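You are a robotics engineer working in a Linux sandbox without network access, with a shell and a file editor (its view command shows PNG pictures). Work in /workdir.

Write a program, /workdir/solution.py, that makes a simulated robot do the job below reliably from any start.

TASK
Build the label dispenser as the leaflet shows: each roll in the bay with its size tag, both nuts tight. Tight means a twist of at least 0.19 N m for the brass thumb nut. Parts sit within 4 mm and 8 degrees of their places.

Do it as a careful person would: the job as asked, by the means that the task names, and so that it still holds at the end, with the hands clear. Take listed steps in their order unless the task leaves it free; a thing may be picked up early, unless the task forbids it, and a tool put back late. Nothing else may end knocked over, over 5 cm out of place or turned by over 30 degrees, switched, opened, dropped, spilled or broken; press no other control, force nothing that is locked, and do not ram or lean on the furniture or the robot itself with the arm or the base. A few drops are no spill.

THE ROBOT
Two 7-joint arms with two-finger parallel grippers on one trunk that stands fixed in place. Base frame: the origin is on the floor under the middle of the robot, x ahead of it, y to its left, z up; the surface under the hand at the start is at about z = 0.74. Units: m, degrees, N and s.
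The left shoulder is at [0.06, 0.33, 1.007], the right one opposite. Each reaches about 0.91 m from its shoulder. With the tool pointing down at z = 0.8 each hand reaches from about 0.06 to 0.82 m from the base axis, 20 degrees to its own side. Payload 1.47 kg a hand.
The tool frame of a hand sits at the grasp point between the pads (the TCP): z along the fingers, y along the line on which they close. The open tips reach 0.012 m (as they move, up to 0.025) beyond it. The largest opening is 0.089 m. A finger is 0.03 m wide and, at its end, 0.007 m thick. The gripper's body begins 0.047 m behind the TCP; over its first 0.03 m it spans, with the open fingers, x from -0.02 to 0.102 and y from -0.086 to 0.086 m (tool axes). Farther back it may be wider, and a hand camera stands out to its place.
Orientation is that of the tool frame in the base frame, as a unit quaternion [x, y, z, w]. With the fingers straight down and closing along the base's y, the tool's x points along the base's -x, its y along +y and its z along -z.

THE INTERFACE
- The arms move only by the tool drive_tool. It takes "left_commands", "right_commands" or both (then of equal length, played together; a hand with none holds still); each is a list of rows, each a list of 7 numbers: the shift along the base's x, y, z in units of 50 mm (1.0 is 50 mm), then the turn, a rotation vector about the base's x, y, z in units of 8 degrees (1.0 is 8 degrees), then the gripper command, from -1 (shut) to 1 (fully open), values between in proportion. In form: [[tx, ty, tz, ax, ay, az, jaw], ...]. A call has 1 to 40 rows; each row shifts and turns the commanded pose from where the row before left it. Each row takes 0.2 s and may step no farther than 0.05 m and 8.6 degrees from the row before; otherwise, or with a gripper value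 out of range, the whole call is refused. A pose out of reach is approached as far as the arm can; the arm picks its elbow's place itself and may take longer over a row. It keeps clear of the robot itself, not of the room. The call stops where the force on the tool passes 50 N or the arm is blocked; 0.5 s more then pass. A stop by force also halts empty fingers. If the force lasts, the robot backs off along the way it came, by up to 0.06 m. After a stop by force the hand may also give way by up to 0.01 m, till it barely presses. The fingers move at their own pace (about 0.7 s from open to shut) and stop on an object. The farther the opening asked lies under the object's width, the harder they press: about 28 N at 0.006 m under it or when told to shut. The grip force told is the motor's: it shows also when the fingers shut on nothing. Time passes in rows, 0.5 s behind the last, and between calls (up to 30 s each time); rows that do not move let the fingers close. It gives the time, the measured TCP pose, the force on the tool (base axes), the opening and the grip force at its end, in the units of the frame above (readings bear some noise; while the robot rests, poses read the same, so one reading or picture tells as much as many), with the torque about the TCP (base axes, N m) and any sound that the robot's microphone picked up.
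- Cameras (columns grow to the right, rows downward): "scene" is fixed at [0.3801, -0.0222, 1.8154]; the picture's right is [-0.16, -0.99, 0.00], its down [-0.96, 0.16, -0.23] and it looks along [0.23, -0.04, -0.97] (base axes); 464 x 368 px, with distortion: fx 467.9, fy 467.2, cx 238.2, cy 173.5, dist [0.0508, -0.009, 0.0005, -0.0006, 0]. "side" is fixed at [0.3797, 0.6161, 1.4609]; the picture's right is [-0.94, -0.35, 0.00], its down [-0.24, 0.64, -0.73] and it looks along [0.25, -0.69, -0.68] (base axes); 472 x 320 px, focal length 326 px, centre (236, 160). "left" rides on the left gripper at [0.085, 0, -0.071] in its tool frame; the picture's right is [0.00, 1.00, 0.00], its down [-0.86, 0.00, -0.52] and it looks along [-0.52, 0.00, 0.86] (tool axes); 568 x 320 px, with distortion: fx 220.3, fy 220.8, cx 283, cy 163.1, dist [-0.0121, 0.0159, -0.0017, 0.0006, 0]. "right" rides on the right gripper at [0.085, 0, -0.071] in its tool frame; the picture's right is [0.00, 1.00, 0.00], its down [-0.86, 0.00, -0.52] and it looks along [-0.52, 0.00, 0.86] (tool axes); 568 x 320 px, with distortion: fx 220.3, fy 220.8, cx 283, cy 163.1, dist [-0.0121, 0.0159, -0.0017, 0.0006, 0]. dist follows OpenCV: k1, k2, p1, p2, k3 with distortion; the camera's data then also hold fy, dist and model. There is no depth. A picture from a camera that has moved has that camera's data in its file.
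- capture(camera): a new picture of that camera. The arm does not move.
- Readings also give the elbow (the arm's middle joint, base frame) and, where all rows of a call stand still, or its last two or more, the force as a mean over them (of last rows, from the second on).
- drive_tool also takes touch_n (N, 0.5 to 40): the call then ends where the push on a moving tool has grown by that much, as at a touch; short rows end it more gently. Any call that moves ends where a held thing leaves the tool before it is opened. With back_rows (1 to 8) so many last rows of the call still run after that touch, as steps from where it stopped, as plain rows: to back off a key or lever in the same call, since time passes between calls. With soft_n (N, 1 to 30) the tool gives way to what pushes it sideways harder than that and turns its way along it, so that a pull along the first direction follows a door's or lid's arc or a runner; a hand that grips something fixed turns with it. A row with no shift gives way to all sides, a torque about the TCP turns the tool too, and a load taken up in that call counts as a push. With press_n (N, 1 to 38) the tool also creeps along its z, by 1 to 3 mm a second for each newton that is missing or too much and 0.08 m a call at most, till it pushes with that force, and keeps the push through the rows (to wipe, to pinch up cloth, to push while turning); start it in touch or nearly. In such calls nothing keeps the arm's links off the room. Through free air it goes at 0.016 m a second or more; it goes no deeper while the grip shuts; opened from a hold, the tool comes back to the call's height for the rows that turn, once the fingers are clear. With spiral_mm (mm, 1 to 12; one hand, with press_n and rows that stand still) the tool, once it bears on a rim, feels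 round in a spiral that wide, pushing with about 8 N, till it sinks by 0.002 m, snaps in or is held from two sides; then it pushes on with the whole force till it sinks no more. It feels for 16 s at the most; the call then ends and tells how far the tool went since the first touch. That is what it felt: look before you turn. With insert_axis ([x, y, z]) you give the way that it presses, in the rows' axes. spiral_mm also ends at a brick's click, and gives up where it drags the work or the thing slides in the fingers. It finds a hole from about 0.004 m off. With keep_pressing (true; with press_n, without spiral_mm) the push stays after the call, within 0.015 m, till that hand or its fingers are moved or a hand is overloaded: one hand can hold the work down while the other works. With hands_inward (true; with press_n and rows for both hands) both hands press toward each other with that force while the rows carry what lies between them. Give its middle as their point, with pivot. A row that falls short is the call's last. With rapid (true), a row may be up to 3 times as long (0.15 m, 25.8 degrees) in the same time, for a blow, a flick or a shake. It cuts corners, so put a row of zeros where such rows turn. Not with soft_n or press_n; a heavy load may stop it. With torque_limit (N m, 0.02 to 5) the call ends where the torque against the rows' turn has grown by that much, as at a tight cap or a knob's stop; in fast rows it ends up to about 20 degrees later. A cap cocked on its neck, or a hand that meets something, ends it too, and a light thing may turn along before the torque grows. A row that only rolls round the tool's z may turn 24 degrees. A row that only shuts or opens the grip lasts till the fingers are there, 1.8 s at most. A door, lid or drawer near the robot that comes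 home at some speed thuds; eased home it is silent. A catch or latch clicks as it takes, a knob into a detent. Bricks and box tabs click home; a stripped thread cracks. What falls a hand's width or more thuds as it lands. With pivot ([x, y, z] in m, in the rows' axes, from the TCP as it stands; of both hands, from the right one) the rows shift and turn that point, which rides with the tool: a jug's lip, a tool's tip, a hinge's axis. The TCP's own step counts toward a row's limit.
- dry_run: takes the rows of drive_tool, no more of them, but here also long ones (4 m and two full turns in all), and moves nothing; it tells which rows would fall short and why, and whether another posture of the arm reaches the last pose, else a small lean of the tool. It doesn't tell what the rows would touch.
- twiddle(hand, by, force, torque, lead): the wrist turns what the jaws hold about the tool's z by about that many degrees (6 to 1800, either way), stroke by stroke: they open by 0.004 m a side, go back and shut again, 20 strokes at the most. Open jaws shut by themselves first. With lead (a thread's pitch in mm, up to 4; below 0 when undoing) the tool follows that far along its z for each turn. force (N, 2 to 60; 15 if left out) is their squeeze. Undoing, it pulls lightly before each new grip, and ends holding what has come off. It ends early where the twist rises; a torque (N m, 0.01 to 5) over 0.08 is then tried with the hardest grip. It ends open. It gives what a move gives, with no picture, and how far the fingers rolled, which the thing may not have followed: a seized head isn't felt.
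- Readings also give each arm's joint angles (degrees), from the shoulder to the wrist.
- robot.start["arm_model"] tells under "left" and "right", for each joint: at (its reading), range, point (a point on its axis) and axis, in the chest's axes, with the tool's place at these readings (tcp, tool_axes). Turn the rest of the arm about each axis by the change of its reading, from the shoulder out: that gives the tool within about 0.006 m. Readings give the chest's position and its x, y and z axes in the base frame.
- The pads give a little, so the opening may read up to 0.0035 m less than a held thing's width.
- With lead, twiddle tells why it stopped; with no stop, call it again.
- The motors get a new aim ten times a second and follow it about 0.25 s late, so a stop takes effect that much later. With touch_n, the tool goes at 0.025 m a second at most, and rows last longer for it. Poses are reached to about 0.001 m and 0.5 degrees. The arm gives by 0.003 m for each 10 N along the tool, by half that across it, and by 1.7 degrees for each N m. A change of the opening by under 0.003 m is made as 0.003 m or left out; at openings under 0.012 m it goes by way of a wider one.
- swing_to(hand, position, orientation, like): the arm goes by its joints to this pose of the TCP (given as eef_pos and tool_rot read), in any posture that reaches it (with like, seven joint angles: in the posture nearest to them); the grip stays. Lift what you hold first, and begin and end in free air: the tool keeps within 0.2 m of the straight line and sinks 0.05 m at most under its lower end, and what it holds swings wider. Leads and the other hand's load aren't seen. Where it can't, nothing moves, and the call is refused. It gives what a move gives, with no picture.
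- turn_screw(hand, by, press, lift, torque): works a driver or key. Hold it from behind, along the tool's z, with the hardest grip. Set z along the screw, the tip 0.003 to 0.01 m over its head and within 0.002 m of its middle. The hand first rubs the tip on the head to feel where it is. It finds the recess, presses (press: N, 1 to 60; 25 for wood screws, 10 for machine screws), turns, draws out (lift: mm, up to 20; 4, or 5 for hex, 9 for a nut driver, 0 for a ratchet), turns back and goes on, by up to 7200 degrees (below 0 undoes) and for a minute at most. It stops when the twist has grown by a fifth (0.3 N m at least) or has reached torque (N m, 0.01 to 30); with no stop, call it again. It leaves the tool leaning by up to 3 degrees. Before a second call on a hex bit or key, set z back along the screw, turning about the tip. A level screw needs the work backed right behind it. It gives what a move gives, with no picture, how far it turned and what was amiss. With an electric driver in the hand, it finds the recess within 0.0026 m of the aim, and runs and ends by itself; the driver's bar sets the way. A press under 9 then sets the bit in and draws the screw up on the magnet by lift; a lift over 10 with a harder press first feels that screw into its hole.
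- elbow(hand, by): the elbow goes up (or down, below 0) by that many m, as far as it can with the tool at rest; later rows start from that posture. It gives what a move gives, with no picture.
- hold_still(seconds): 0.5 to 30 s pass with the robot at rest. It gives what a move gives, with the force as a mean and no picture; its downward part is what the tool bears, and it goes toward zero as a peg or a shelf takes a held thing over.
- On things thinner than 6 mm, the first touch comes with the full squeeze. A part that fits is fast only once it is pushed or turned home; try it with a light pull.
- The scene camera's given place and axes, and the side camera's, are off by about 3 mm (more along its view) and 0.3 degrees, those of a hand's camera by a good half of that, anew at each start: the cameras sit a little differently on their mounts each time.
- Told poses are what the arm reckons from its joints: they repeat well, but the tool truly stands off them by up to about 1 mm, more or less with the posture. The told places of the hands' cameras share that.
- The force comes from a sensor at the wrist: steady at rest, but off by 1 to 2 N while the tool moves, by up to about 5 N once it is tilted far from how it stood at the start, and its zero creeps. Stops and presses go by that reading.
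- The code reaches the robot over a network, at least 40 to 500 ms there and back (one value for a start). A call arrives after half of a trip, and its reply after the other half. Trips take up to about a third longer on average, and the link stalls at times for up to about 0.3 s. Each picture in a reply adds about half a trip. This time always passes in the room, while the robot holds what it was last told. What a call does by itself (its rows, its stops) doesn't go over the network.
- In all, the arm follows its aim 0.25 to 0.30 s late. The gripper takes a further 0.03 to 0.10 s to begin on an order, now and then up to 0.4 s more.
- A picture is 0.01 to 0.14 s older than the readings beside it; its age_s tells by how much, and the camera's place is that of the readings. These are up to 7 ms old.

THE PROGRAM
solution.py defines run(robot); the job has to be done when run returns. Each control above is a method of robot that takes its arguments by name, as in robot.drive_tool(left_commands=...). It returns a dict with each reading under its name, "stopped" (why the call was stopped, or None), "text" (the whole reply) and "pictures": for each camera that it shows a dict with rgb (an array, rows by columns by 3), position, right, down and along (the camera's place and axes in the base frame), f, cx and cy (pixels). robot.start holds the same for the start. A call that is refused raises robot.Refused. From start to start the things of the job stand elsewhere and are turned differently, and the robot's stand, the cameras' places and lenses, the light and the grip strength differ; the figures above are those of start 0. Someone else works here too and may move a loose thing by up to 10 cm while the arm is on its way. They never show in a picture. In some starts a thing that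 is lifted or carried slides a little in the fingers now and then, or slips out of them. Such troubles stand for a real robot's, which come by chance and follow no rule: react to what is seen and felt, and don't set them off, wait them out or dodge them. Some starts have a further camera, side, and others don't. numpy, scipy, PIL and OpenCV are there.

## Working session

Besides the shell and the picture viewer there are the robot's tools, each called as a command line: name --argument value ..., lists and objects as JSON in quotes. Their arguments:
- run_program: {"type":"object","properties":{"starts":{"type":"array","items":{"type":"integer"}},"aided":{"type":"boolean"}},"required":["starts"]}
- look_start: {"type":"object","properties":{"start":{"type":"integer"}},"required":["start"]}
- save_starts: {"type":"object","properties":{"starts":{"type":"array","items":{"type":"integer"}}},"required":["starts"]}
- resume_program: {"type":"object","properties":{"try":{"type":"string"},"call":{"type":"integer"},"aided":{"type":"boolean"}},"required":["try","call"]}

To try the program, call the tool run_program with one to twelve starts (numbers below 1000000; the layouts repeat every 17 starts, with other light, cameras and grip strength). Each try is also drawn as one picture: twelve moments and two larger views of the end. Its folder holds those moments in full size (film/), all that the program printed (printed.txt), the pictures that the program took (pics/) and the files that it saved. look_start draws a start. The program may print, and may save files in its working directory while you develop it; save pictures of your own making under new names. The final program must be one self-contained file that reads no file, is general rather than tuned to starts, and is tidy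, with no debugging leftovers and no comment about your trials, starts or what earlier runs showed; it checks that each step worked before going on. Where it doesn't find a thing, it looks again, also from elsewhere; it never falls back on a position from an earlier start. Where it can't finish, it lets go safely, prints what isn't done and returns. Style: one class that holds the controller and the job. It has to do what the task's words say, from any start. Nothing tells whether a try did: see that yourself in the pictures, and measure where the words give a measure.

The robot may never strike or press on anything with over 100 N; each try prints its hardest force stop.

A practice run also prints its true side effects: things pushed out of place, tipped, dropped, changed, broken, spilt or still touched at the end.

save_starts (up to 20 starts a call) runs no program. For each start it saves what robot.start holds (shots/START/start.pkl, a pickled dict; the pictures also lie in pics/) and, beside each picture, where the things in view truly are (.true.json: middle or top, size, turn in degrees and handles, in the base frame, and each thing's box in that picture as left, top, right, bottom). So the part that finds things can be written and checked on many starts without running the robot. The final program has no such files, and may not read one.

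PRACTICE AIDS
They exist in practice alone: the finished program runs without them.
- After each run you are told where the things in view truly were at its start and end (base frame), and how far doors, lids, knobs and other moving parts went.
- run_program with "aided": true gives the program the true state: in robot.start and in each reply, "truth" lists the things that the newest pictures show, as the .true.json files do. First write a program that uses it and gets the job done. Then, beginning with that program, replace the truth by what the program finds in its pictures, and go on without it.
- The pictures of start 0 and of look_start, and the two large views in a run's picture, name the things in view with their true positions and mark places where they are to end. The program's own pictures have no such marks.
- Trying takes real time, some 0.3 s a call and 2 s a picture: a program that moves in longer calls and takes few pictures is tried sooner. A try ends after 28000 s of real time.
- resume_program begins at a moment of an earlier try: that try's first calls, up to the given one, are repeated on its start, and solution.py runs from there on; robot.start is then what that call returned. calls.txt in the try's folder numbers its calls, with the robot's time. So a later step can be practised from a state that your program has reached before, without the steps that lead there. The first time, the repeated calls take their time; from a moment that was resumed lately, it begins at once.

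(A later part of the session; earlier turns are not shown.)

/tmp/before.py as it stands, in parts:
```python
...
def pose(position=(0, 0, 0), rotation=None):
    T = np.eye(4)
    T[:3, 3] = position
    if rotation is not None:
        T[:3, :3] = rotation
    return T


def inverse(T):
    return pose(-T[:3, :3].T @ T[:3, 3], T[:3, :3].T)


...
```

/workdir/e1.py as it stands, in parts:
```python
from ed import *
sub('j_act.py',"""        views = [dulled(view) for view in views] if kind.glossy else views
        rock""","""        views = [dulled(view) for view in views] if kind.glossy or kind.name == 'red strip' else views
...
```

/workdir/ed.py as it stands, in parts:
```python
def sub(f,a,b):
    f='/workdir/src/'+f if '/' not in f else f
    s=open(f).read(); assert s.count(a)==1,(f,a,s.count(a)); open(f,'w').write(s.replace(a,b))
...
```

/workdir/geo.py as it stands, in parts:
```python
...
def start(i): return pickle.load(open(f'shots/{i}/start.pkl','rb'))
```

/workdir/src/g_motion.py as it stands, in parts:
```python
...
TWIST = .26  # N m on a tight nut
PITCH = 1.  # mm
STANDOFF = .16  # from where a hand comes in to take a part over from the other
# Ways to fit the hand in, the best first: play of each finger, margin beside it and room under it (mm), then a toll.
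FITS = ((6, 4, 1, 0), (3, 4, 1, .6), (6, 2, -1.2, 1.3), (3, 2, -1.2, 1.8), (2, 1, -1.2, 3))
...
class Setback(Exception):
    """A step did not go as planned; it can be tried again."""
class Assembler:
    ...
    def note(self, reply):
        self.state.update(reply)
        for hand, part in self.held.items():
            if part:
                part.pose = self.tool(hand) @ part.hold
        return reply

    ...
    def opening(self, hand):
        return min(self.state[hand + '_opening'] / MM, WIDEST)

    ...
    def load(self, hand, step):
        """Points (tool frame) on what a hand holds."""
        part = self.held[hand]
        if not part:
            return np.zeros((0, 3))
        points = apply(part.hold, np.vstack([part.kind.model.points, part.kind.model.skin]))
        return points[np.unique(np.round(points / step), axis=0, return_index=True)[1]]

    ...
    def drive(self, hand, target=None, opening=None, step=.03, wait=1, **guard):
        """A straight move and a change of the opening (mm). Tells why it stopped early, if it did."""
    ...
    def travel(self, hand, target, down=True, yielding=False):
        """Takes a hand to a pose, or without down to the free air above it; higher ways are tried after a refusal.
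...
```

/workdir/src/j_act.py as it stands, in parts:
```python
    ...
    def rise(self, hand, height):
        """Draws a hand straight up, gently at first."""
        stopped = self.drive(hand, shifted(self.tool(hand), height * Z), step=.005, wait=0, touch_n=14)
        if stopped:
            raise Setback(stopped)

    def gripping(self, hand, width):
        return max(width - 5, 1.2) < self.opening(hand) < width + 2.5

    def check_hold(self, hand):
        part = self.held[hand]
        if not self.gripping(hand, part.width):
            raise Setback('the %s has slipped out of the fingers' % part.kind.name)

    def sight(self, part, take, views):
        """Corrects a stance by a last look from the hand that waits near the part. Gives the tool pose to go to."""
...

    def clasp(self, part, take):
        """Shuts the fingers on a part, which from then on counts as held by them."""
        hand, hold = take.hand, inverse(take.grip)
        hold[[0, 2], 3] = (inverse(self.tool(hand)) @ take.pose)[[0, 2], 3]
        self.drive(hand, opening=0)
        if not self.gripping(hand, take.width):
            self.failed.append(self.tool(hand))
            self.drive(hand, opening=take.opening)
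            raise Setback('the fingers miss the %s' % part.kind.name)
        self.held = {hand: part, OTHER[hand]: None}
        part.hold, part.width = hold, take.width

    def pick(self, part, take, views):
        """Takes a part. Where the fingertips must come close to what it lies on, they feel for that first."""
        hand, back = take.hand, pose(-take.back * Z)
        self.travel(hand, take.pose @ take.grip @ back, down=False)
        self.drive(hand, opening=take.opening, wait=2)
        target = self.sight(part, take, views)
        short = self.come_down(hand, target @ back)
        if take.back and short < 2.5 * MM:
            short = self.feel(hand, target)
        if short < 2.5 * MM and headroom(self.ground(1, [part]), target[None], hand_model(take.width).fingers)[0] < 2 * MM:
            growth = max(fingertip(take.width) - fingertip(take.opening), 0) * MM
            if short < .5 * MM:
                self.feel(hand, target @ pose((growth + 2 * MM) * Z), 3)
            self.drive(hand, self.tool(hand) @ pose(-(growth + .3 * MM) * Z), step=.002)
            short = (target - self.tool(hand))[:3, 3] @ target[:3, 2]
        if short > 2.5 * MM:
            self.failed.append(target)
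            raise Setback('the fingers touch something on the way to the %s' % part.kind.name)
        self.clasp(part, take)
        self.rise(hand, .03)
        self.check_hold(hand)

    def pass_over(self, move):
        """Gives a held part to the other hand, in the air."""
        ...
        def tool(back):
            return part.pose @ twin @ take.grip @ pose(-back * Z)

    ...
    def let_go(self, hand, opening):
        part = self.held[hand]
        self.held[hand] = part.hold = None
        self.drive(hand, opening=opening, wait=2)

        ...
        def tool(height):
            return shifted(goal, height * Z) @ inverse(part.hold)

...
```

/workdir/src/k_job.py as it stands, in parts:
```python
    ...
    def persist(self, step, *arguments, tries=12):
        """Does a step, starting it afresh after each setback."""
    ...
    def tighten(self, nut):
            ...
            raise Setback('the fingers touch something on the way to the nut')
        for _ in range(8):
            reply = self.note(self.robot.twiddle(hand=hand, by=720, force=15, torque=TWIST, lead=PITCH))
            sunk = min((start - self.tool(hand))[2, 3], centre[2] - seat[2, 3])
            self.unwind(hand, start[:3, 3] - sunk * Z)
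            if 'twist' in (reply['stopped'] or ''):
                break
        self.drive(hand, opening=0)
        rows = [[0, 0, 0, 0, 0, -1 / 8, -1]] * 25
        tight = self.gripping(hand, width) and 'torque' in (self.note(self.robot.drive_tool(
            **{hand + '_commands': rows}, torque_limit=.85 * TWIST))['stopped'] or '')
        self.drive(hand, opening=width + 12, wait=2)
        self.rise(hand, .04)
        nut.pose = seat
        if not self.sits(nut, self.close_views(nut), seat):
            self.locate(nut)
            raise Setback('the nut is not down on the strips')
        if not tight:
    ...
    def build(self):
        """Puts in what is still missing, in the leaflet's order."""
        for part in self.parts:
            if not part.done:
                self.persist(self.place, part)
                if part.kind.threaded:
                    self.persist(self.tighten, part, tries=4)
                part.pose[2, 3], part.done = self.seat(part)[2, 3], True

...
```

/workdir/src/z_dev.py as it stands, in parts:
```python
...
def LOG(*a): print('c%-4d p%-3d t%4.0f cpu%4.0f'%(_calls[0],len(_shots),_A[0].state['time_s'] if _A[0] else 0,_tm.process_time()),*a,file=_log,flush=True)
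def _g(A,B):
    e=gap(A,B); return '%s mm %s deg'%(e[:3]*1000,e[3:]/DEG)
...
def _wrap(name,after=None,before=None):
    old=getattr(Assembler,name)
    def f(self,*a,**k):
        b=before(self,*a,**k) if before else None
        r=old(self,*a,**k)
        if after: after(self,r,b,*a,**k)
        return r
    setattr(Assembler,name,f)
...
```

```bash
cd /workdir; cat src/z_dev.py; grep -h -i "twiddle" runs/026_start17[24]/log.txt | cut -c1-400 | head -20
```

```text
# ---- dev only
import pickle as _pk, time as _tm, traceback as _tb, copy as _cp
_RESUME=None; _shots=[]; _log=open('log.txt','w'); _calls=[0]; _A=[None]; _snaps=[]
np.set_printoptions(suppress=True,precision=1,linewidth=200)
def LOG(*a): print('c%-4d p%-3d t%4.0f cpu%4.0f'%(_calls[0],len(_shots),_A[0].state['time_s'] if _A[0] else 0,_tm.process_time()),*a,file=_log,flush=True)
def _g(A,B):
    e=gap(A,B); return '%s mm %s deg'%(e[:3]*1000,e[3:]/DEG)
def _f(f): return 'e%.2f c%.2f s%.1f'%(f.edges,f.colour,f.seen)
class _Robot:
    def __init__(s,r): s.r=r; s.start=r.start; s.Refused=r.Refused
    def __getattr__(s,n):
        def f(**k):
            _calls[0]+=1
            try: x=getattr(s.r,n)(**k)
            except s.r.Refused as e: LOG('   REFUSED',n,e,k.get('position'),k.get('like'),'from',k.get('hand') and _A[0].joints(k['hand'])); raise
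            if 'truth' in x: _last['truth']=x['truth']
            if x.get('stopped') and 'changed by as' not in x['stopped'] or n=='twiddle':
                h=k.get('hand') or ('left' if 'left_commands' in k else 'right')
                LOG('     stop',n,h,str(x['stopped'])[:70],'z%.1f'%(x[h+'_eef_pos'][2]*1000-740),'F',np.array(x[h+'_wrist_force']),'T',x[h+'_torque'],'w%.1f'%(x[h+'_opening']*1000))
                if n=='twiddle': LOG('        ',[l for l in x['text'].split('\n') if 'roll' in l or 'turn' in l][:2],x[h+'_joint angles'])
            return x
        return f
_mv=make_view
def make_view(picture,cast=(0,0)):
    v=_mv(picture,cast); v.picture=picture; return v
def _wrap(name,after=None,before=None):
    old=getattr(Assembler,name)
    def f(self,*a,**k):
        b=before(self,*a,**k) if before else None
        r=old(self,*a,**k)
        if after: after(self,r,b,*a,**k)
        return r
    setattr(Assembler,name,f)
def _snap(self):
    return dict(base=self.base.pose,table=self.table,mount=dict(self.mount),drift=dict(self.drift),cast=dict(self.cast),lens=self.lens,jaw=dict(self.jaw),parts=[(p.pose,p.hold,p.done) for p in self.parts],held={h:p and [q is p for q in self.parts].index(True) for h,p in self.held.items()},call=_calls[0],misreadings={h:v[-15:] for h,v in self.misreadings.items()})
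def _look(self,v,b,camera):
    v.index=len(_shots); pic=dict(v.picture); del v.picture; pic['rgb']=cv2.imencode('.png',np.asarray(pic['rgb'],np.uint8))[1]
    _shots.append(dict(pic,truth=_last.get('truth'),cam=camera,cast=self.cast[camera],snap=_snap(self),tools={h:self.tool(h) for h in HANDS},joints={h:self.joints(h) for h in HANDS},openings={h:self.opening(h) for h in HANDS}))
_wrap('look',_look)
_wrap('calibrate',lambda s,r,b,*a: LOG('base',s.base.pose[:3,3]*1000,'%.2f'%(gap(np.eye(4),s.base.pose)[5]/DEG),[(s.drift[h]*1000,_g(np.eye(4),s.mount[h])) for h in HANDS]))
_wrap('search',lambda s,r,b,p,v,*a,**k: (not r or len(a)) and LOG('  search',p.kind.name,len(v),r and _f(r),r and r.pose[:3,3]*1000,r and r.pose[2,:3]*10))
_wrap('follow_base',lambda s,r,b: LOG('  base',_g(b,s.base.pose),_f(_last['fit'])),lambda s: s.base.pose)
_wrap('survey',lambda s,r,b: LOG('survey done',len(s.lying())))
def _place(s,p):
    LOG('=====',[q is p for q in s.parts].index(True),p.kind.name); _snaps.append(dict(_snap(s),wood=s.wood.copy(),bare=s.bare.copy()))
_wrap('place',None,_place)
_wrap('fit_closely',lambda s,r,b,p,v: LOG('  locate',p.kind.name,_f(r),r.pose[:3,3]*1000,'axis',r.pose[:3,2]*10,'moved %.1f'%(outline_gap(p.kind,r.pose,p.pose)*1000)))
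def _show(m):
    if not m: return 'NONE'
    t,l=m.take,m.leave
    s='%s %s %.1f w%d o%d back%d tilt %d/%d at %s'%(m.part.kind.name,t.hand,m.cost,t.width,t.opening,t.back*1000,angle((t.pose@t.grip)[:3,2],-Z),angle((l.pose@l.grip)[:3,2],-Z),((t.grip[:3,3]+t.grip[:3,2]*fingertip(t.width)*MM)*1000).round())
    if m.meeting: s+=' PASS w%d at %s %s'%(l.width,((l.grip[:3,3]+l.grip[:3,2]*fingertip(l.width)*MM)*1000).round(),(m.meeting[0][:3,3]*1000).round())
    if m.aside: s+=' ASIDE %s'%(l.pose[:3,3]*1000).round()
    return s
_wrap('next_move',lambda s,m,b,p: LOG('  plan',_show(m)))
_wrap('plan_drag',lambda s,r,b,p: LOG('  drag',r[0],r[1][:3,3]*1000,r[2]*1000,r[3]*1000))
_wrap('pass_over',lambda s,r,b,m: LOG('  passed'))
_last={}; _fits=[]
_j=judge
def judge(*a):
    _last['fit']=_j(*a); _fits[:]=_fits[-20:]+[_last['fit']]; return _last['fit']
_wrap('sight',lambda s,r,b,p,t,v: LOG('  sight',_f(_last['fit']),_g(b,t.pose)),lambda s,p,t,v: t.pose)
_wrap('clasp',lambda s,r,b,p,t: LOG('  clasped w%.1f'%s.opening(t.hand),'off %.1f'%((inverse(t.pose@t.grip)@s.tool(t.hand))[2,3]*1000)))
_wrap('watch',lambda s,r,b,h: len(r)<2 and LOG('  NO WATCHER'))
_wrap('measure_hold',lambda s,r,b,h,c: LOG('  hold %.1f'%(r*1000),_f(max(_fits[-14:],key=lambda f:-np.linalg.norm(gap(f.pose,s.held[h].pose)*[1,1,1,.02,.02,.02]))),_g(b,s.held[h].pose)),lambda s,h,c: s.held[h].pose)
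_wrap('feel',lambda s,r,b,h,*a: r>.001 and LOG('   short %.1f'%(r*1000),'F',np.array(s.state[h+'_wrist_force'])))
_wrap('feel_round',lambda s,r,b,h,T: LOG('   ROUND short %.1f'%(r*1000),_g(T,s.tool(h)),'t%.0f'%(s.state['time_s']-b),[l for l in s.state['text'].split('\n') if 'spiral' in l or 'sank' in l or 'touch' in l][:1]),lambda s,h,T: s.state['time_s'])
_wrap('sits',lambda s,r,b,p,v,T: LOG('  sits',r,_f(_last['fit']),_g(nearest_twin(p.kind,T,p.pose),p.pose)))
_wrap('recover',None,lambda s: LOG('  SETBACK',_tb.format_exc().strip().split('\n')[-1],'|',_f(_last['fit']) if _last else ''))
_DROP=[lambda part: False]; _rng=np.random.default_rng()
_swing=Assembler.swing
def swing(self,hand,target,joints):
    p=self.held[hand]
    if p and _DROP[0](p):
        j0=self.joints(hand); f=_rng.uniform(.1,.85); j=[j0+(joints-j0)*k for k in (f,min(f+.25,1))]; T=forward(self.arms[hand],np.array(j))[0]
        _swing(self,hand,T[0],j[0]); self.drive(hand,T[1],opening=min(p.width+16,89),wait=0,step=.03); self.drive(hand,wait=3)
        LOG('  INJECTED DROP',p.kind.name,'f%.2f'%f,p.pose[:3,3]*1000); raise Setback('injected drop')
    return _swing(self,hand,target,joints)
Assembler.swing=swing
def run(robot):
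    r=_Robot(robot); t0=_tm.time()
    if _RESUME:
        import base64,zlib
        r.start,n=_pk.loads(zlib.decompress(base64.b64decode(_RESUME)))
    a=_A[0]=Assembler(r)
    if _RESUME:
        a.base.pose,a.table,a.mount,a.drift,a.cast,a.jaw,a.wood,a.bare=(n[k] for k in 'base table mount drift cast jaw wood bare'.split())
        if a.wood.shape[0]>225: a.wood,a.bare=(np.ascontiguousarray(w[25:250,20:395]) for w in (a.wood,a.bare))
        a.misreadings=n.get('misreadings',a.misreadings)
        for p,x in zip(a.parts,n['parts']): p.pose,p.hold,p.done=x; p.seen=p.pose; p.width=p.kind.width
        a.held={h:None if k is None else a.parts[k] for h,k in n['held'].items()}
        a.map_table([]); a.survey=lambda: None; _calls[0]=n['call']
        a.note(r.hold_still(seconds=.5))
    try:
        try: _dev(a)
        except Exception: LOG(_tb.format_exc()); print('CRASH')
    finally:
        LOG('end wall %.0f'%(_tm.time()-t0))
        _pk.dump({k:v for k,v in r.start.items()},open('start.pkl','wb')); _pk.dump(_shots,open('shots.pkl','wb')); _pk.dump(_snaps+[dict(_snap(a),wood=a.wood,bare=a.bare)],open('snaps.pkl','wb'))
def _dev(a): a.work()
c719  p159 t1293 cpu 148      stop twiddle left None z66.0 F [-0.8  0.4  0.4] T [-0.06, -0.1, -0.01] w38.8
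c721  p159 t1335 cpu 148      stop twiddle left None z64.9 F [-0.9  0.5  0.3] T [-0.07, -0.12, -0.01] w38.0
c723  p159 t1386 cpu 148      stop twiddle left None z63.9 F [-0.8  0.5  0.5] T [-0.08, -0.11, -0.01] w38.0
c725  p159 t1436 cpu 148      stop twiddle left the twist at the wrist rose to the torque asked for z63.7 F [-0.8  0.5  0.5] T [-0.07, -0.09, 0.0] w38.0
c783  p168 t1548 cpu 154      stop twiddle right None z66.5 F [ 0.   0.2 -1. ] T [-0.04, 0.0, -0.02] w38.8
c785  p168 t1592 cpu 154      stop twiddle right None z64.1 F [-0.4  0.2 -1.1] T [-0.04, -0.06, -0.02] w38.0
c787  p168 t1642 cpu 154      stop twiddle right None z62.0 F [-0.3 -0.4 -0.7] T [0.05, -0.04, -0.02] w39.1
c789  p168 t1693 cpu 154      stop twiddle right the twist at the wrist rose to the torque asked for z61.8 F [-0.4 -0.2 -0.9] T [0.03, -0.05, -0.02] w38.0
c486  p118 t 824 cpu 123      stop twiddle left None z67.5 F [-0.3 -0.1  0. ] T [0.03, -0.05, -0.01] w38.4
c488  p118 t 867 cpu 124      stop twiddle left None z67.6 F [-0.1 -0.2 -0.1] T [0.05, -0.02, -0.01] w39.1
c490  p118 t 918 cpu 124      stop twiddle left None z67.5 F [ 0.  -0.3  0. ] T [0.05, 0.0, 0.0] w38.8
c492  p118 t 968 cpu 124      stop twiddle left the twist at the wrist rose to the torque asked for z67.5 F [ 0.1  0.  -0.2] T [0.0, 0.02, -0.01] w39.1
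c550  p127 t1080 cpu 131      stop twiddle right None z65.7 F [ 0.3  0.4 -0.6] T [-0.08, 0.07, 0.0] w39.1
c552  p127 t1132 cpu 131      stop twiddle right None z64.9 F [ 0.4  0.1 -0.4] T [-0.01, 0.09, -0.01] w38.1
c554  p127 t1184 cpu 131      stop twiddle right None z63.8 F [ 0.3  0.2 -0.4] T [-0.03, 0.08, -0.01] w38.1
c556  p127 t1235 cpu 131      stop twiddle right the twist at the wrist rose to the torque asked for z63.5 F [ 0.4  0.2 -0.6] T [-0.03, 0.08, -0.01] w38.1
```

```bash
cd /workdir && for r in 022_start111 022_start137 019_start105; do echo == $r; grep -B14 -A8 "not tight" runs/$r/log.txt | cut -c1-230 | grep -v "^.\{27\} *\[\]" | head -40; done
```

```text
== 022_start111
c469  p103 t 933 cpu 153   hold 0.5 e0.72 c0.79 s0.8 [-0.2 -0.2  0.4] mm [ 0. -0.  0.] deg
c475  p103 t 941 cpu 153    short 9.7 F [-0.9  0.4  0.4]
c478  p105 t 942 cpu 153   hold 0.5 e0.74 c0.75 s0.8 [ 0.2 -0.4  0.1] mm [ 0. -0.  0.] deg
c486  p105 t 952 cpu 154    short 1.6 F [-1.1  0.2  3.9]
c490  p107 t 956 cpu 154   sits True e0.78 c0.71 s1.2 [-0.4  0.1  0.4] mm [ 1.7 -1.5 -0. ] deg
c499  p107 t 972 cpu 154      stop twiddle right None z65.8 F [ 0.  -0.2  0.5] T [0.04, -0.03, 0.03] w38.9
c499  p107 t 972 cpu 154          ['fingers rolled: 1080.0']
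c500  p107 t1036 cpu 154      stop twiddle right None z64.6 F [ 0.1 -0.1  0.8] T [0.04, 0.0, 0.03] w38.9
c500  p107 t1036 cpu 154          ['fingers rolled: 900.0']
c501  p107 t1096 cpu 154      stop twiddle right None z63.9 F [ 0.2 -0.1  1.2] T [0.02, -0.01, 0.04] w39.2
c501  p107 t1096 cpu 154          ['fingers rolled: 900.0']
c502  p107 t1159 cpu 154      stop twiddle right the twist at the wrist rose to the torque asked for z63.7 F [ 0.5 -0.5  1.4] T [0.07, 0.04, 0.04] w38.3
c502  p107 t1159 cpu 154          ['fingers rolled: 362.0']
c512  p109 t1223 cpu 155   sits True e0.73 c0.82 s1.1 [-0.1 -0.   0.2] mm [-0.5 -2.2  0. ] deg
c512  p109 t1223 cpu 155   SETBACK <run_path>.Setback: the nut is not tight yet | e0.73 c0.82 s1.1
c517  p109 t1232 cpu 155    short 1.5 F [ 0.7 -0.5  1.6]
c518  p109 t1232 cpu 155      stop twiddle right the twist at the wrist rose to the torque asked for z63.5 F [ 0.5 -0.6  1.3] T [0.09, 0.06, 0.03] w38.3
c518  p109 t1232 cpu 155          ['fingers rolled: 542.0']
c521  p109 t1285 cpu 155      stop drive_tool right stopped in row 2 (right hand): the torque grew by the amount asked; th z63.5 F [ 0.5 -0.7  1.2] T [0.1, 0.05, -0.01] w24.8
c528  p111 t1295 cpu 155   sits True e0.70 c0.84 s1.1 [0.2 0.1 0.5] mm [-1.  -1.8  0. ] deg
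c528  p111 t1295 cpu 155 ===== 11 XL tag
c532  p113 t1303 cpu 156   locate XL tag e0.74 c0.77 s1.0 [534.9 227.2 762.7] axis [-0.1  0.2 10. ] moved 2.1
c532  p113 t1303 cpu 156   plan XL tag right 1.5 w3 o15 back0 tilt 14/14 at [-1.  0.  4.]
== 022_start137
c462  p107 t 907 cpu 112   locate nut e0.74 c0.96 s1.0 [695.5 267.9 757.8] axis [-0.7  0.5 10. ] moved 2.6
c462  p107 t 907 cpu 116   plan nut left 2.2 w26 o38 back0 tilt 30/30 at [-7.  0.  2.]
c466  p108 t 922 cpu 116   sight e0.77 c0.95 s0.4 [-0.1  0.1 -0.1] mm [0. 0. 0.] deg
c469  p108 t 932 cpu 116    short 1.1 F [0.8 0.9 1.7]
c470  p108 t 933 cpu 116   clasped w25.0 off -0.7
c479  p110 t 951 cpu 117   hold 1.1 e0.76 c0.93 s0.8 [-0.4  0.3  0.9] mm [ 0. -0. -0.] deg
c487  p110 t 962 cpu 117    short 2.1 F [0.9 1.2 1.7]
c491  p112 t 966 cpu 117   sits True e0.84 c0.93 s1.1 [-0.1  0.5  0.2] mm [ 1.   0.1 -0. ] deg
c499  p112 t 982 cpu 117      stop twiddle right None z64.9 F [-0.4 -0.1 -0.1] T [0.02, -0.09, 0.03] w37.8
c499  p112 t 982 cpu 117          ['fingers rolled: 1080.0']
c500  p112 t1044 cpu 117      stop twiddle right None z59.8 F [-0.3 -0.1 -0.1] T [0.02, -0.07, 0.03] w37.8
c500  p112 t1044 cpu 117          ['fingers rolled: 910.0']
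c507  p112 t1118 cpu 117      stop swing_to right stopped (right hand): the force on the tool passed its limit at 110 N  z34.0 F [ 0.3 -0.9  4. ] T [-0.03, -0.13, 0.01] w38.6
c514  p114 t1130 cpu 118   sits True e0.83 c0.93 s1.1 [ 2.4 -1.1  1.6] mm [-2.9 -1.3 -0. ] deg
c514  p114 t1130 cpu 118   SETBACK <run_path>.Setback: the nut is not tight yet | e0.83 c0.93 s1.1
c520  p114 t1141 cpu 118      stop twiddle right the twist at the wrist rose to the torque asked for z65.3 F [-0.3 -0.2 -0.1] T [0.04, -0.06, 0.04] w39.4
c520  p114 t1141 cpu 118          ['fingers rolled: 158.0']
c523  p114 t1161 cpu 118      stop drive_tool right stopped in row 3 (right hand): the torque grew by the amount asked; th z65.6 F [ 0.5 -0.4  0.1] T [-0.01, -0.07, 0.08] w25.0
c530  p116 t1174 cpu 118   sits True e0.73 c0.73 s1.1 [ 2.3 -0.7  1.4] mm [-0.5 -1.9 -0. ] deg
c530  p116 t1174 cpu 118 ===== 11 XL tag
c536  p118 t1183 cpu 119   locate XL tag e0.80 c0.93 s0.8 [485.5 177.9 765.2] axis [-0.1  0.  10. ] moved 0.5
c536  p118 t1183 cpu 119   plan XL tag right 0.6 w3 o15 back0 tilt 0/0 at [0. 0. 0.]
c541  p119 t1193 cpu 120   sight e0.87 c0.92 s0.5 [ 0.5 -0.  -0.1] mm [-0.  -0.  -0.2] deg
== 019_start105
c343  p80  t 508 cpu  73 ===== 9 nut
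c348  p82  t 514 cpu  75   locate nut e0.81 c0.93 s1.1 [332.7 231.7 756.6] axis [-0.4  0.5 10. ] moved 1.3
c348  p82  t 514 cpu  76   plan nut left 0.1 tilt 0/0 38 38 
c358  p83  t 533 cpu  77   picked w25.5 hover e0.86 c0.98 s0.5 [-0.4 -0.4  0.3] mm [ 0.  0. -0.] deg
c370  p85  t 554 cpu  77   hold 0.9 [ 0.8 -0.   0. ] mm [ 0. -0.  0.] deg
c378  p85  t 563 cpu  77    lower short 2.3 F [-1.9  1.7  4.3]
c382  p87  t 567 cpu  77   sits True e0.82 c0.83 s1.1 [-0.   0.2 -0.2] mm [ 1.8 -0.2 -0. ] deg
c391  p87  t 584 cpu  77      stop twiddle left None z66.5 F [-0.2  0.  -0.2] T [-0.02, -0.03, -0.01] w38.1
c391  p87  t 584 cpu  77          ['fingers rolled: 1080.0']
c392  p87  t 646 cpu  78      stop twiddle left None z65.2 F [0.2 0.3 0.1] T [-0.06, 0.03, -0.01] w38.1
c392  p87  t 646 cpu  78          ['fingers rolled: 950.0']
c393  p87  t 706 cpu  78      stop twiddle left the twist at the wrist rose to the torque asked for z64.8 F [ 0.1  0.4 -0.2] T [-0.08, 0.03, -0.01] w38.5
c393  p87  t 706 cpu  78          ['fingers rolled: 155.0']
c404  p89  t 751 cpu  78   sits True e0.82 c0.90 s1.1 [-0.7 -0.2  0.3] mm [-1.4 -1.   0. ] deg
c404  p89  t 751 cpu  78   SETBACK <run_path>.Setback: the nut is not tight yet | e0.82 c0.90 s1.1
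c412  p89  t 762 cpu  78      stop twiddle left the twist at the wrist rose to the torque asked for z63.4 F [0.  0.2 0.1] T [-0.04, 0.01, -0.01] w39.2
c412  p89  t 762 cpu  78          ['fingers rolled: 11.0']
c415  p89  t 776 cpu  78      stop drive_tool left stopped in row 3 (left hand): the torque grew by the amount asked; the z63.5 F [ 0.  -0.7  0. ] T [-0.02, -0.01, 0.0] w25.2
c424  p91  t 787 cpu  78   sits True e0.81 c0.86 s1.1 [-0.9  0.1  0.5] mm [-0.2 -1.2 -0. ] deg
c424  p91  t 787 cpu  78 ===== 10 nut
c428  p93  t 791 cpu  80   locate nut e0.88 c0.91 s1.1 [331.9 312.4 756.9] axis [-0.4  0.4 10. ] moved 1.0
c428  p93  t 791 cpu  82   plan nut left 0.4 tilt 0/0 38 38 
c436  p94  t 808 cpu  82   picked w25.5 hover e0.91 c0.98 s0.5 [-0.1 -0.  -0. ] mm [-0. -0. -0.] deg
```

```bash
cd /workdir && cat > solution.py <<'E'
import numpy as np
from scipy.spatial.transform import Rotation
np.set_printoptions(suppress=True,precision=1,linewidth=200)
def show(n,r):
    R=Rotation.from_quat(r['left_tool_rot']).as_matrix()
    print(n,np.array(r['left_eef_pos'])*1000,'yaw %.1f'%np.degrees(np.arctan2(R[1,1],R[0,1])),'F',r['left_wrist_force'],'T',r['left_torque'],'w',r['left_opening'],r['left_grasp_force'],'t',r['time_s'],r.get('stopped') or '')
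def run(robot):
    D=lambda rows,**k: robot.drive_tool(left_commands=rows,**k)
    Z0=[0]*6
    show('start',robot.start)
    print(robot.start['text'][:600])
    show('shut',D([Z0+[-1]]))
    for k in range(8):
        show('turn',D([[0,0,0,0,0,-1/8,-1]]*5,torque_limit=.3))
    show('open',D([Z0+[-.15]]*2))
    r=robot.twiddle(hand='left',by=360,force=15,torque=.26,lead=1.)
    show('tw',r); print([l for l in r['text'].split('\n') if not l.startswith(('left','right','chest','time'))])
    show('shut',D([Z0+[-1]]))
    for k in range(4):
        show('turn',D([[0,0,0,0,0,-1/8,-1]]*3,torque_limit=.3))
    show('open',D([Z0+[-.15]]*2))
E
```

```text
(no output)
```

resume_program --try "027_start187" --call 426

```text
start 187: the program ran to its end; ended at 986 s after 17 calls; force stops 0; side effects: none; picture: runs/030_start187/film.png
truly, at the start (base frame, m): dispenser base middle [0.65, -0.1, 0.762], turned -90.0 degrees; notched cheek middle [0.535, -0.3, 0.775], turned -90.0 degrees; notched cheek middle [0.535, -0.345, 0.775], turned -90.0 degrees; roll divider middle [0.685, -0.3, 0.775], turned -90.0 degrees; roll divider middle [0.685, -0.345, 0.775], turned -90.0 degrees; roll divider middle [0.685, -0.39, 0.775], turned -90.0 degrees; bed roller middle [0.61, -0.445, 0.764], turned 0.0 degrees; bed roller middle [0.61, -0.495, 0.764], turned 0.0 degrees; small size roll middle [0.62, 0.25, 0.78], turned -90.0 degrees; small size tag middle [0.535, 0.163, 0.764], turned -90.0 degrees; medium size roll middle [0.725, 0.14, 0.786], turned -90.0 degrees; medium size tag middle [0.535, 0.291, 0.764], turned -90.0 degrees; large size roll middle [0.62, 0.14, 0.784], turned -90.0 degrees; large size tag middle [0.535, 0.099, 0.764],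 turned -90.0 degrees; extra large size roll middle [0.725, 0.25, 0.782], turned -90.0 degrees; extra large size tag middle [0.535, 0.227, 0.764], turned -90.0 degrees
truly, at the end (base frame, m): dispenser base middle [0.65, -0.1, 0.762], turned -90.0 degrees; notched cheek middle [0.683, -0.234, 0.775], turned -90.0 degrees; notched cheek middle [0.683, 0.034, 0.775], turned -90.0 degrees; roll divider middle [0.683, -0.033, 0.775], turned -90.0 degrees; roll divider middle [0.683, -0.1, 0.775], turned -90.0 degrees; roll divider middle [0.683, -0.167, 0.775], turned -90.0 degrees; bed roller middle [0.708, -0.098, 0.77], turned 90.0 degrees; bed roller middle [0.659, -0.101, 0.77], turned 90.0 degrees; small size roll middle [0.62, 0.25, 0.78], turned -90.0 degrees; small size tag middle [0.535, 0.163, 0.764], turned -90.0 degrees; medium size roll middle [0.725, 0.14, 0.786], turned -90.0 degrees; medium size tag middle [0.535, 0.291, 0.764], turned -90.0 degrees; large size roll middle [0.62, 0.14, 0.784], turned -90.0 degrees; large size tag middle [0.535, 0.099, 0.764], turned -90.0 degrees; extra large size roll middle [0.725, 0.25, 0.782], turned -90.0 degrees; extra large size tag middle [0.535, 0.227, 0.764], turned -90.0 degrees
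.7 F [-0.2, -0.7, 0.4] T [0.12, -0.06, -0.01] w 0.0392 0.1 t 935.3 
time_s: 935.3
left_eef_pos: [0.5934, 0.0399, 0.8032]
left_tool_rot: [-0.119, 0.993, 0.001, -0.007]
left_wrist_force: [-0.2, -0.7, 0.4]
left_torque: [0.12, -0.06, -0.01]
left_opening: 0.0392
left_grasp_force: 0.1
left_joint angles: [2.2, 42.9, 33.4, 90.7, -26.6, 55.4, -122.2]
left_elbow: [0.2899, 0.292, 1.192]
right_eef_pos: [0.3598, -0.5394, 0.9906]
right_tool_rot: [0.865, 0.501, 0.001, 0.0]
right_wrist_force: [0.3, 0.0, -0.3]
right_torque: [0.01, 0.03, 0.0]
right_opening: 0.0888
right_grasp_force: 0.1
right_joint angles: [-32.9, -21.0, -1.8, 134.0, -0.6, 67.0, -94.5]
right_elbow: [0.012, -0.3
shut [593.3  40.3 803.1] yaw 103.6 F [0.2, -0.7, 0.3] T [0.07, -0.04, -0.02] w 0.0256 24.1 t 936.5 
turn [593.5  40.3 803.1] yaw 99.1 F [0.1, -0.9, 0.3] T [0.1, -0.05, 0.15] w 0.026 24.0 t 938.8 
turn [593.7  40.3 803.1] yaw 94.0 F [1.8, -1.3, 0.4] T [0.14, -0.1, 0.13] w 0.026 24.0 t 940.8 
turn [592.7  40.4 803. ] yaw 89.0 F [-0.5, 0.0, 0.6] T [0.07, -0.04, 0.1] w 0.0256 24.2 t 942.7 
turn [593.   40.4 803. ] yaw 83.5 F [0.1, -1.2, 0.3] T [0.16, -0.03, 0.0] w 0.0252 23.7 t 944.6 
turn [593.   40.4 803. ] yaw 79.1 F [-0.3, -0.6, 0.3] T [0.13, -0.11, 0.11] w 0.0248 23.9 t 946.5 
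turn [593.2  40.3 803. ] yaw 74.4 F [0.1, -0.8, 0.3] T [0.02, 0.01, 0.34] w 0.0252 24.5 t 949.2 
turn [593.6  40.  803.1] yaw 69.1 F [-0.3, -0.8, 0.5] T [0.2, -0.09, 0.23] w 0.0256 24.2 t 951.5 
turn [593.7  39.8 803.1] yaw 64.0 F [-0.1, -1.4, 0.4] T [0.18, -0.08, 0.2] w 0.026 23.8 t 953.4 
open [593.6  39.8 803. ] yaw 63.4 F [0.0, -0.7, 0.3] T [0.12, -0.02, -0.01] w 0.038 0.1 t 954.9 
tw [593.7  39.8 803.3] yaw -140.9 F [0.0, -0.6, 0.1] T [0.11, -0.02, -0.02] w 0.0392 0.1 t 977.0 the twist at the wrist rose to the torque asked for
['fingers rolled: 22.0', 'strokes: 2', 'stopped: the twist at the wrist rose to the torque asked for']
shut [593.7  39.8 803.3] yaw -140.9 F [-1.3, -0.2, 1.2] T [0.16, -0.02, -0.06] w 0.0248 23.6 t 978.5 
turn [593.6  39.8 803.3] yaw -143.2 F [-0.7, -0.6, 0.4] T [0.11, -0.09, 0.32] w 0.0252 23.8 t 980.4 
turn [593.5  39.8 803.3] yaw -146.7 F [-0.1, -0.7, 0.3] T [0.12, -0.04, 0.29] w 0.0252 24.2 t 981.8 
turn [593.5  39.8 803.3] yaw -149.6 F [-0.6, -0.8, 0.2] T [0.11, -0.11, 0.22] w 0.0256 24.4 t 983.3 
turn [593.4  39.9 803.3] yaw -152.7 F [-0.5, -0.7, 0.5] T [0.11, -0.06, 0.24] w 0.0256 23.9 t 984.8 
open [593.4  39.9 803.3] yaw -153.2 F [-0.1, -0.5, 0.1] T [0.1, -0.05, -0.01] w 0.038 0.1 t 986.3
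```

```bash
cd /workdir && cp -r src src_bak030 && cat ed.py && python - <<'E'
from ed import *
sub('j_act.py','''    def clasp(self, part, take):
        """Shuts the fingers on a part, which from then on counts as held by them."""
        hand, hold = take.hand, inverse(take.grip)
        hold[[0, 2], 3] = (inverse(self.tool(hand)) @ take.pose)[[0, 2], 3]
        self.drive(hand, opening=0)
''','''    def clasp(self, part, take, yielding=False):
        """Shuts the fingers on a part, which from then on counts as held. A yielding hand lines itself up with the part."""
        hand, hold = take.hand, inverse(take.grip)
        hold[[0, 2], 3] = (inverse(self.tool(hand)) @ take.pose)[[0, 2], 3]
        self.drive(hand, opening=0, **({'wait': 8, 'soft_n': 1} if yielding else {}))
''')
sub('j_act.py','''        hand, back = take.hand, pose(-take.back * Z)
        self.travel(hand, take.pose @ take.grip @ back, down=False)
        self.drive(hand, opening=take.opening, wait=2)
        target = self.sight(part, take, views)
''','''        hand, back = take.hand, pose(-take.back * Z)
        self.travel(hand, take.pose @ take.grip @ back, down=False)
        self.drive(hand, opening=take.opening, wait=2)
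        unloaded, target = self.weight(hand), self.sight(part, take, views)
''')
sub('j_act.py','''        self.clasp(part, take)
        self.rise(hand, .03)
        self.check_hold(hand)

    def pass_over''','''        slotted = take.width < 5 and abs(part.pose[2, 2]) > .9  # a plate jams in its slot if it is gripped askew
        self.clasp(part, take, yielding=slotted)
        gripped = self.tool(hand)
        self.rise(hand, .03)
        self.check_hold(hand)
        if slotted and self.weight(hand) - unloaded > HEAVY:
            self.failed.append(gripped)
            self.drive(hand, gripped, step=.003, touch_n=14)
            self.let_go(hand, take.opening)
            self.rise(hand, .04)
            raise Setback('the %s sticks in its holder' % part.kind.name)

    def pass_over''')
sub('j_act.py','''    def gripping(self, hand, width):''','''    def weight(self, hand):
        """The downward force on a hand at rest."""
        return -self.note(self.robot.hold_still(seconds=.5))[hand + '_wrist_force'][2]

    def gripping(self, hand, width):''')
sub('g_motion.py','''PITCH = 1.  # mm
''','''PITCH = 1.  # mm
HEAVY = 1.8  # N: more than any of the plates weighs
''')
sub('k_job.py','''        rows = [[0, 0, 0, 0, 0, -1 / 8, -1]] * 25
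''','''        rows = [[0, 0, 0, 0, 0, -1.2 / 8, -1]] * 40  # far enough for the pads to bear on a flat of the knurl
''')
sub('k_job.py','self.persist(self.tighten, part, tries=4)','self.persist(self.tighten, part, tries=6)')
sub('z_dev.py',"""_wrap('clasp',lambda s,r,b,p,t: LOG('  clasped w%.1f'%s.opening(t.hand),'off %.1f'%((inverse(t.pose@t.grip)@s.tool(t.hand))[2,3]*1000)))""",
"""_wrap('clasp',lambda s,r,b,p,t,**k: LOG('  clasped w%.1f'%s.opening(t.hand),'off %.1f'%((inverse(t.pose@t.grip)@s.tool(t.hand))[2,3]*1000),k,_g(b,s.tool(t.hand)),s.state[t.hand+'_wrist_force'],s.state[t.hand+'_torque']),lambda s,p,t,**k: s.tool(t.hand))
_wrap('weight',lambda s,r,b,h: LOG('  weight %.1f'%r))""")
E
grep -n "range" start0/*.json 2>/dev/null | head -3; python - <<'E'
import pickle
s=pickle.load(open('/workdir/runs/026_start172/start.pkl','rb'))
print([j['range'] for j in s['arm_model']['left']['joints']] if 'joints' in s['arm_model']['left'] else s['arm_model']['left'])
E
./build.sh; grep -n "def make_arm" -A16 src/b_arm.py
```

```text
def sub(f,a,b):
    f='/workdir/src/'+f if '/' not in f else f
    s=open(f).read(); assert s.count(a)==1,(f,a,s.count(a)); open(f,'w').write(s.replace(a,b))
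def between(f,a,b,new):
    f='/workdir/src/'+f
    s=open(f).read(); i=s.index(a); j=s.index(b,i) if b else len(s); open(f,'w').write(s[:i]+new+s[j:])
{'at': [40.07, -11.26, -12.98, 119.67, -2.66, 71.33, -151.94], 'range': [[-175.0, 175.0], [-116.0, 118.0], [-175.0, 175.0], [-3.0, 181.0], [-175.0, 175.0], [-95.0, 178.0], [-175.0, 175.0]], 'point': [[0.06, 0.33, 0.0], [0.06, 0.33, 0.0], [0.0162, 0.3668, 0.2874], [0.0622, 0.3436, 0.2973], [0.3718, 0.1818, 0.2611], [0.3718, 0.1818, 0.2611], [0.4388, 0.1459, 0.1641]], 'axis': [[0.0, 0.0, -1.0], [0.6437, 0.7653, 0.0], [0.1495, -0.1257, -0.9807], [0.4586, 0.8875, -0.0439], [-0.8351, 0.4474, 0.3201], [0.4722, 0.8815, 0.0], [0.0, 0.0, 1.0]], 'slides': [False, False, False, False, False, False, False], 'tcp': [0.4388, 0.1459, 0.0143], 'tool_axes': [[-1.0, 0.0021, 0.0], [0.0021, 1.0, 0.0], [0.0, 0.0, -1.0]]}
2350 solution.py
5:def make_arm(model, chest):
6-    """An arm's joint axes in the base frame, with the joint ranges that leave room for small moves."""
7-    limits = np.array(model['range']) + [8, -8]
8-    limits[0], limits[3, 0] = (-100, 100), 42
9-    return Record(at=np.array(model['at']), points=apply(chest, model['point']), limits=limits,
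10-                  axes=unit(np.array(model['axis']) @ chest[:3, :3].T),
11-                  tool=chest @ pose(model['tcp'], Rotation.from_matrix(np.array(model['tool_axes']).T).as_matrix()))
12-
13-
14-def forward(arm, joints):
15-    """Tool poses, joint points and joint axes for rows of joint angles."""
16-    T = np.tile(np.eye(4), (len(joints), 1, 1))
17-    points, axes = [], []
18-    for point, axis, change in zip(arm.points, arm.axes, (joints - arm.at).T * DEG):
19-        points.append(T[:, :3, :3] @ point + T[:, :3, 3])
20-        axes.append(T[:, :3, :3] @ axis)
21-        K = np.cross(np.eye(3), axis)
```

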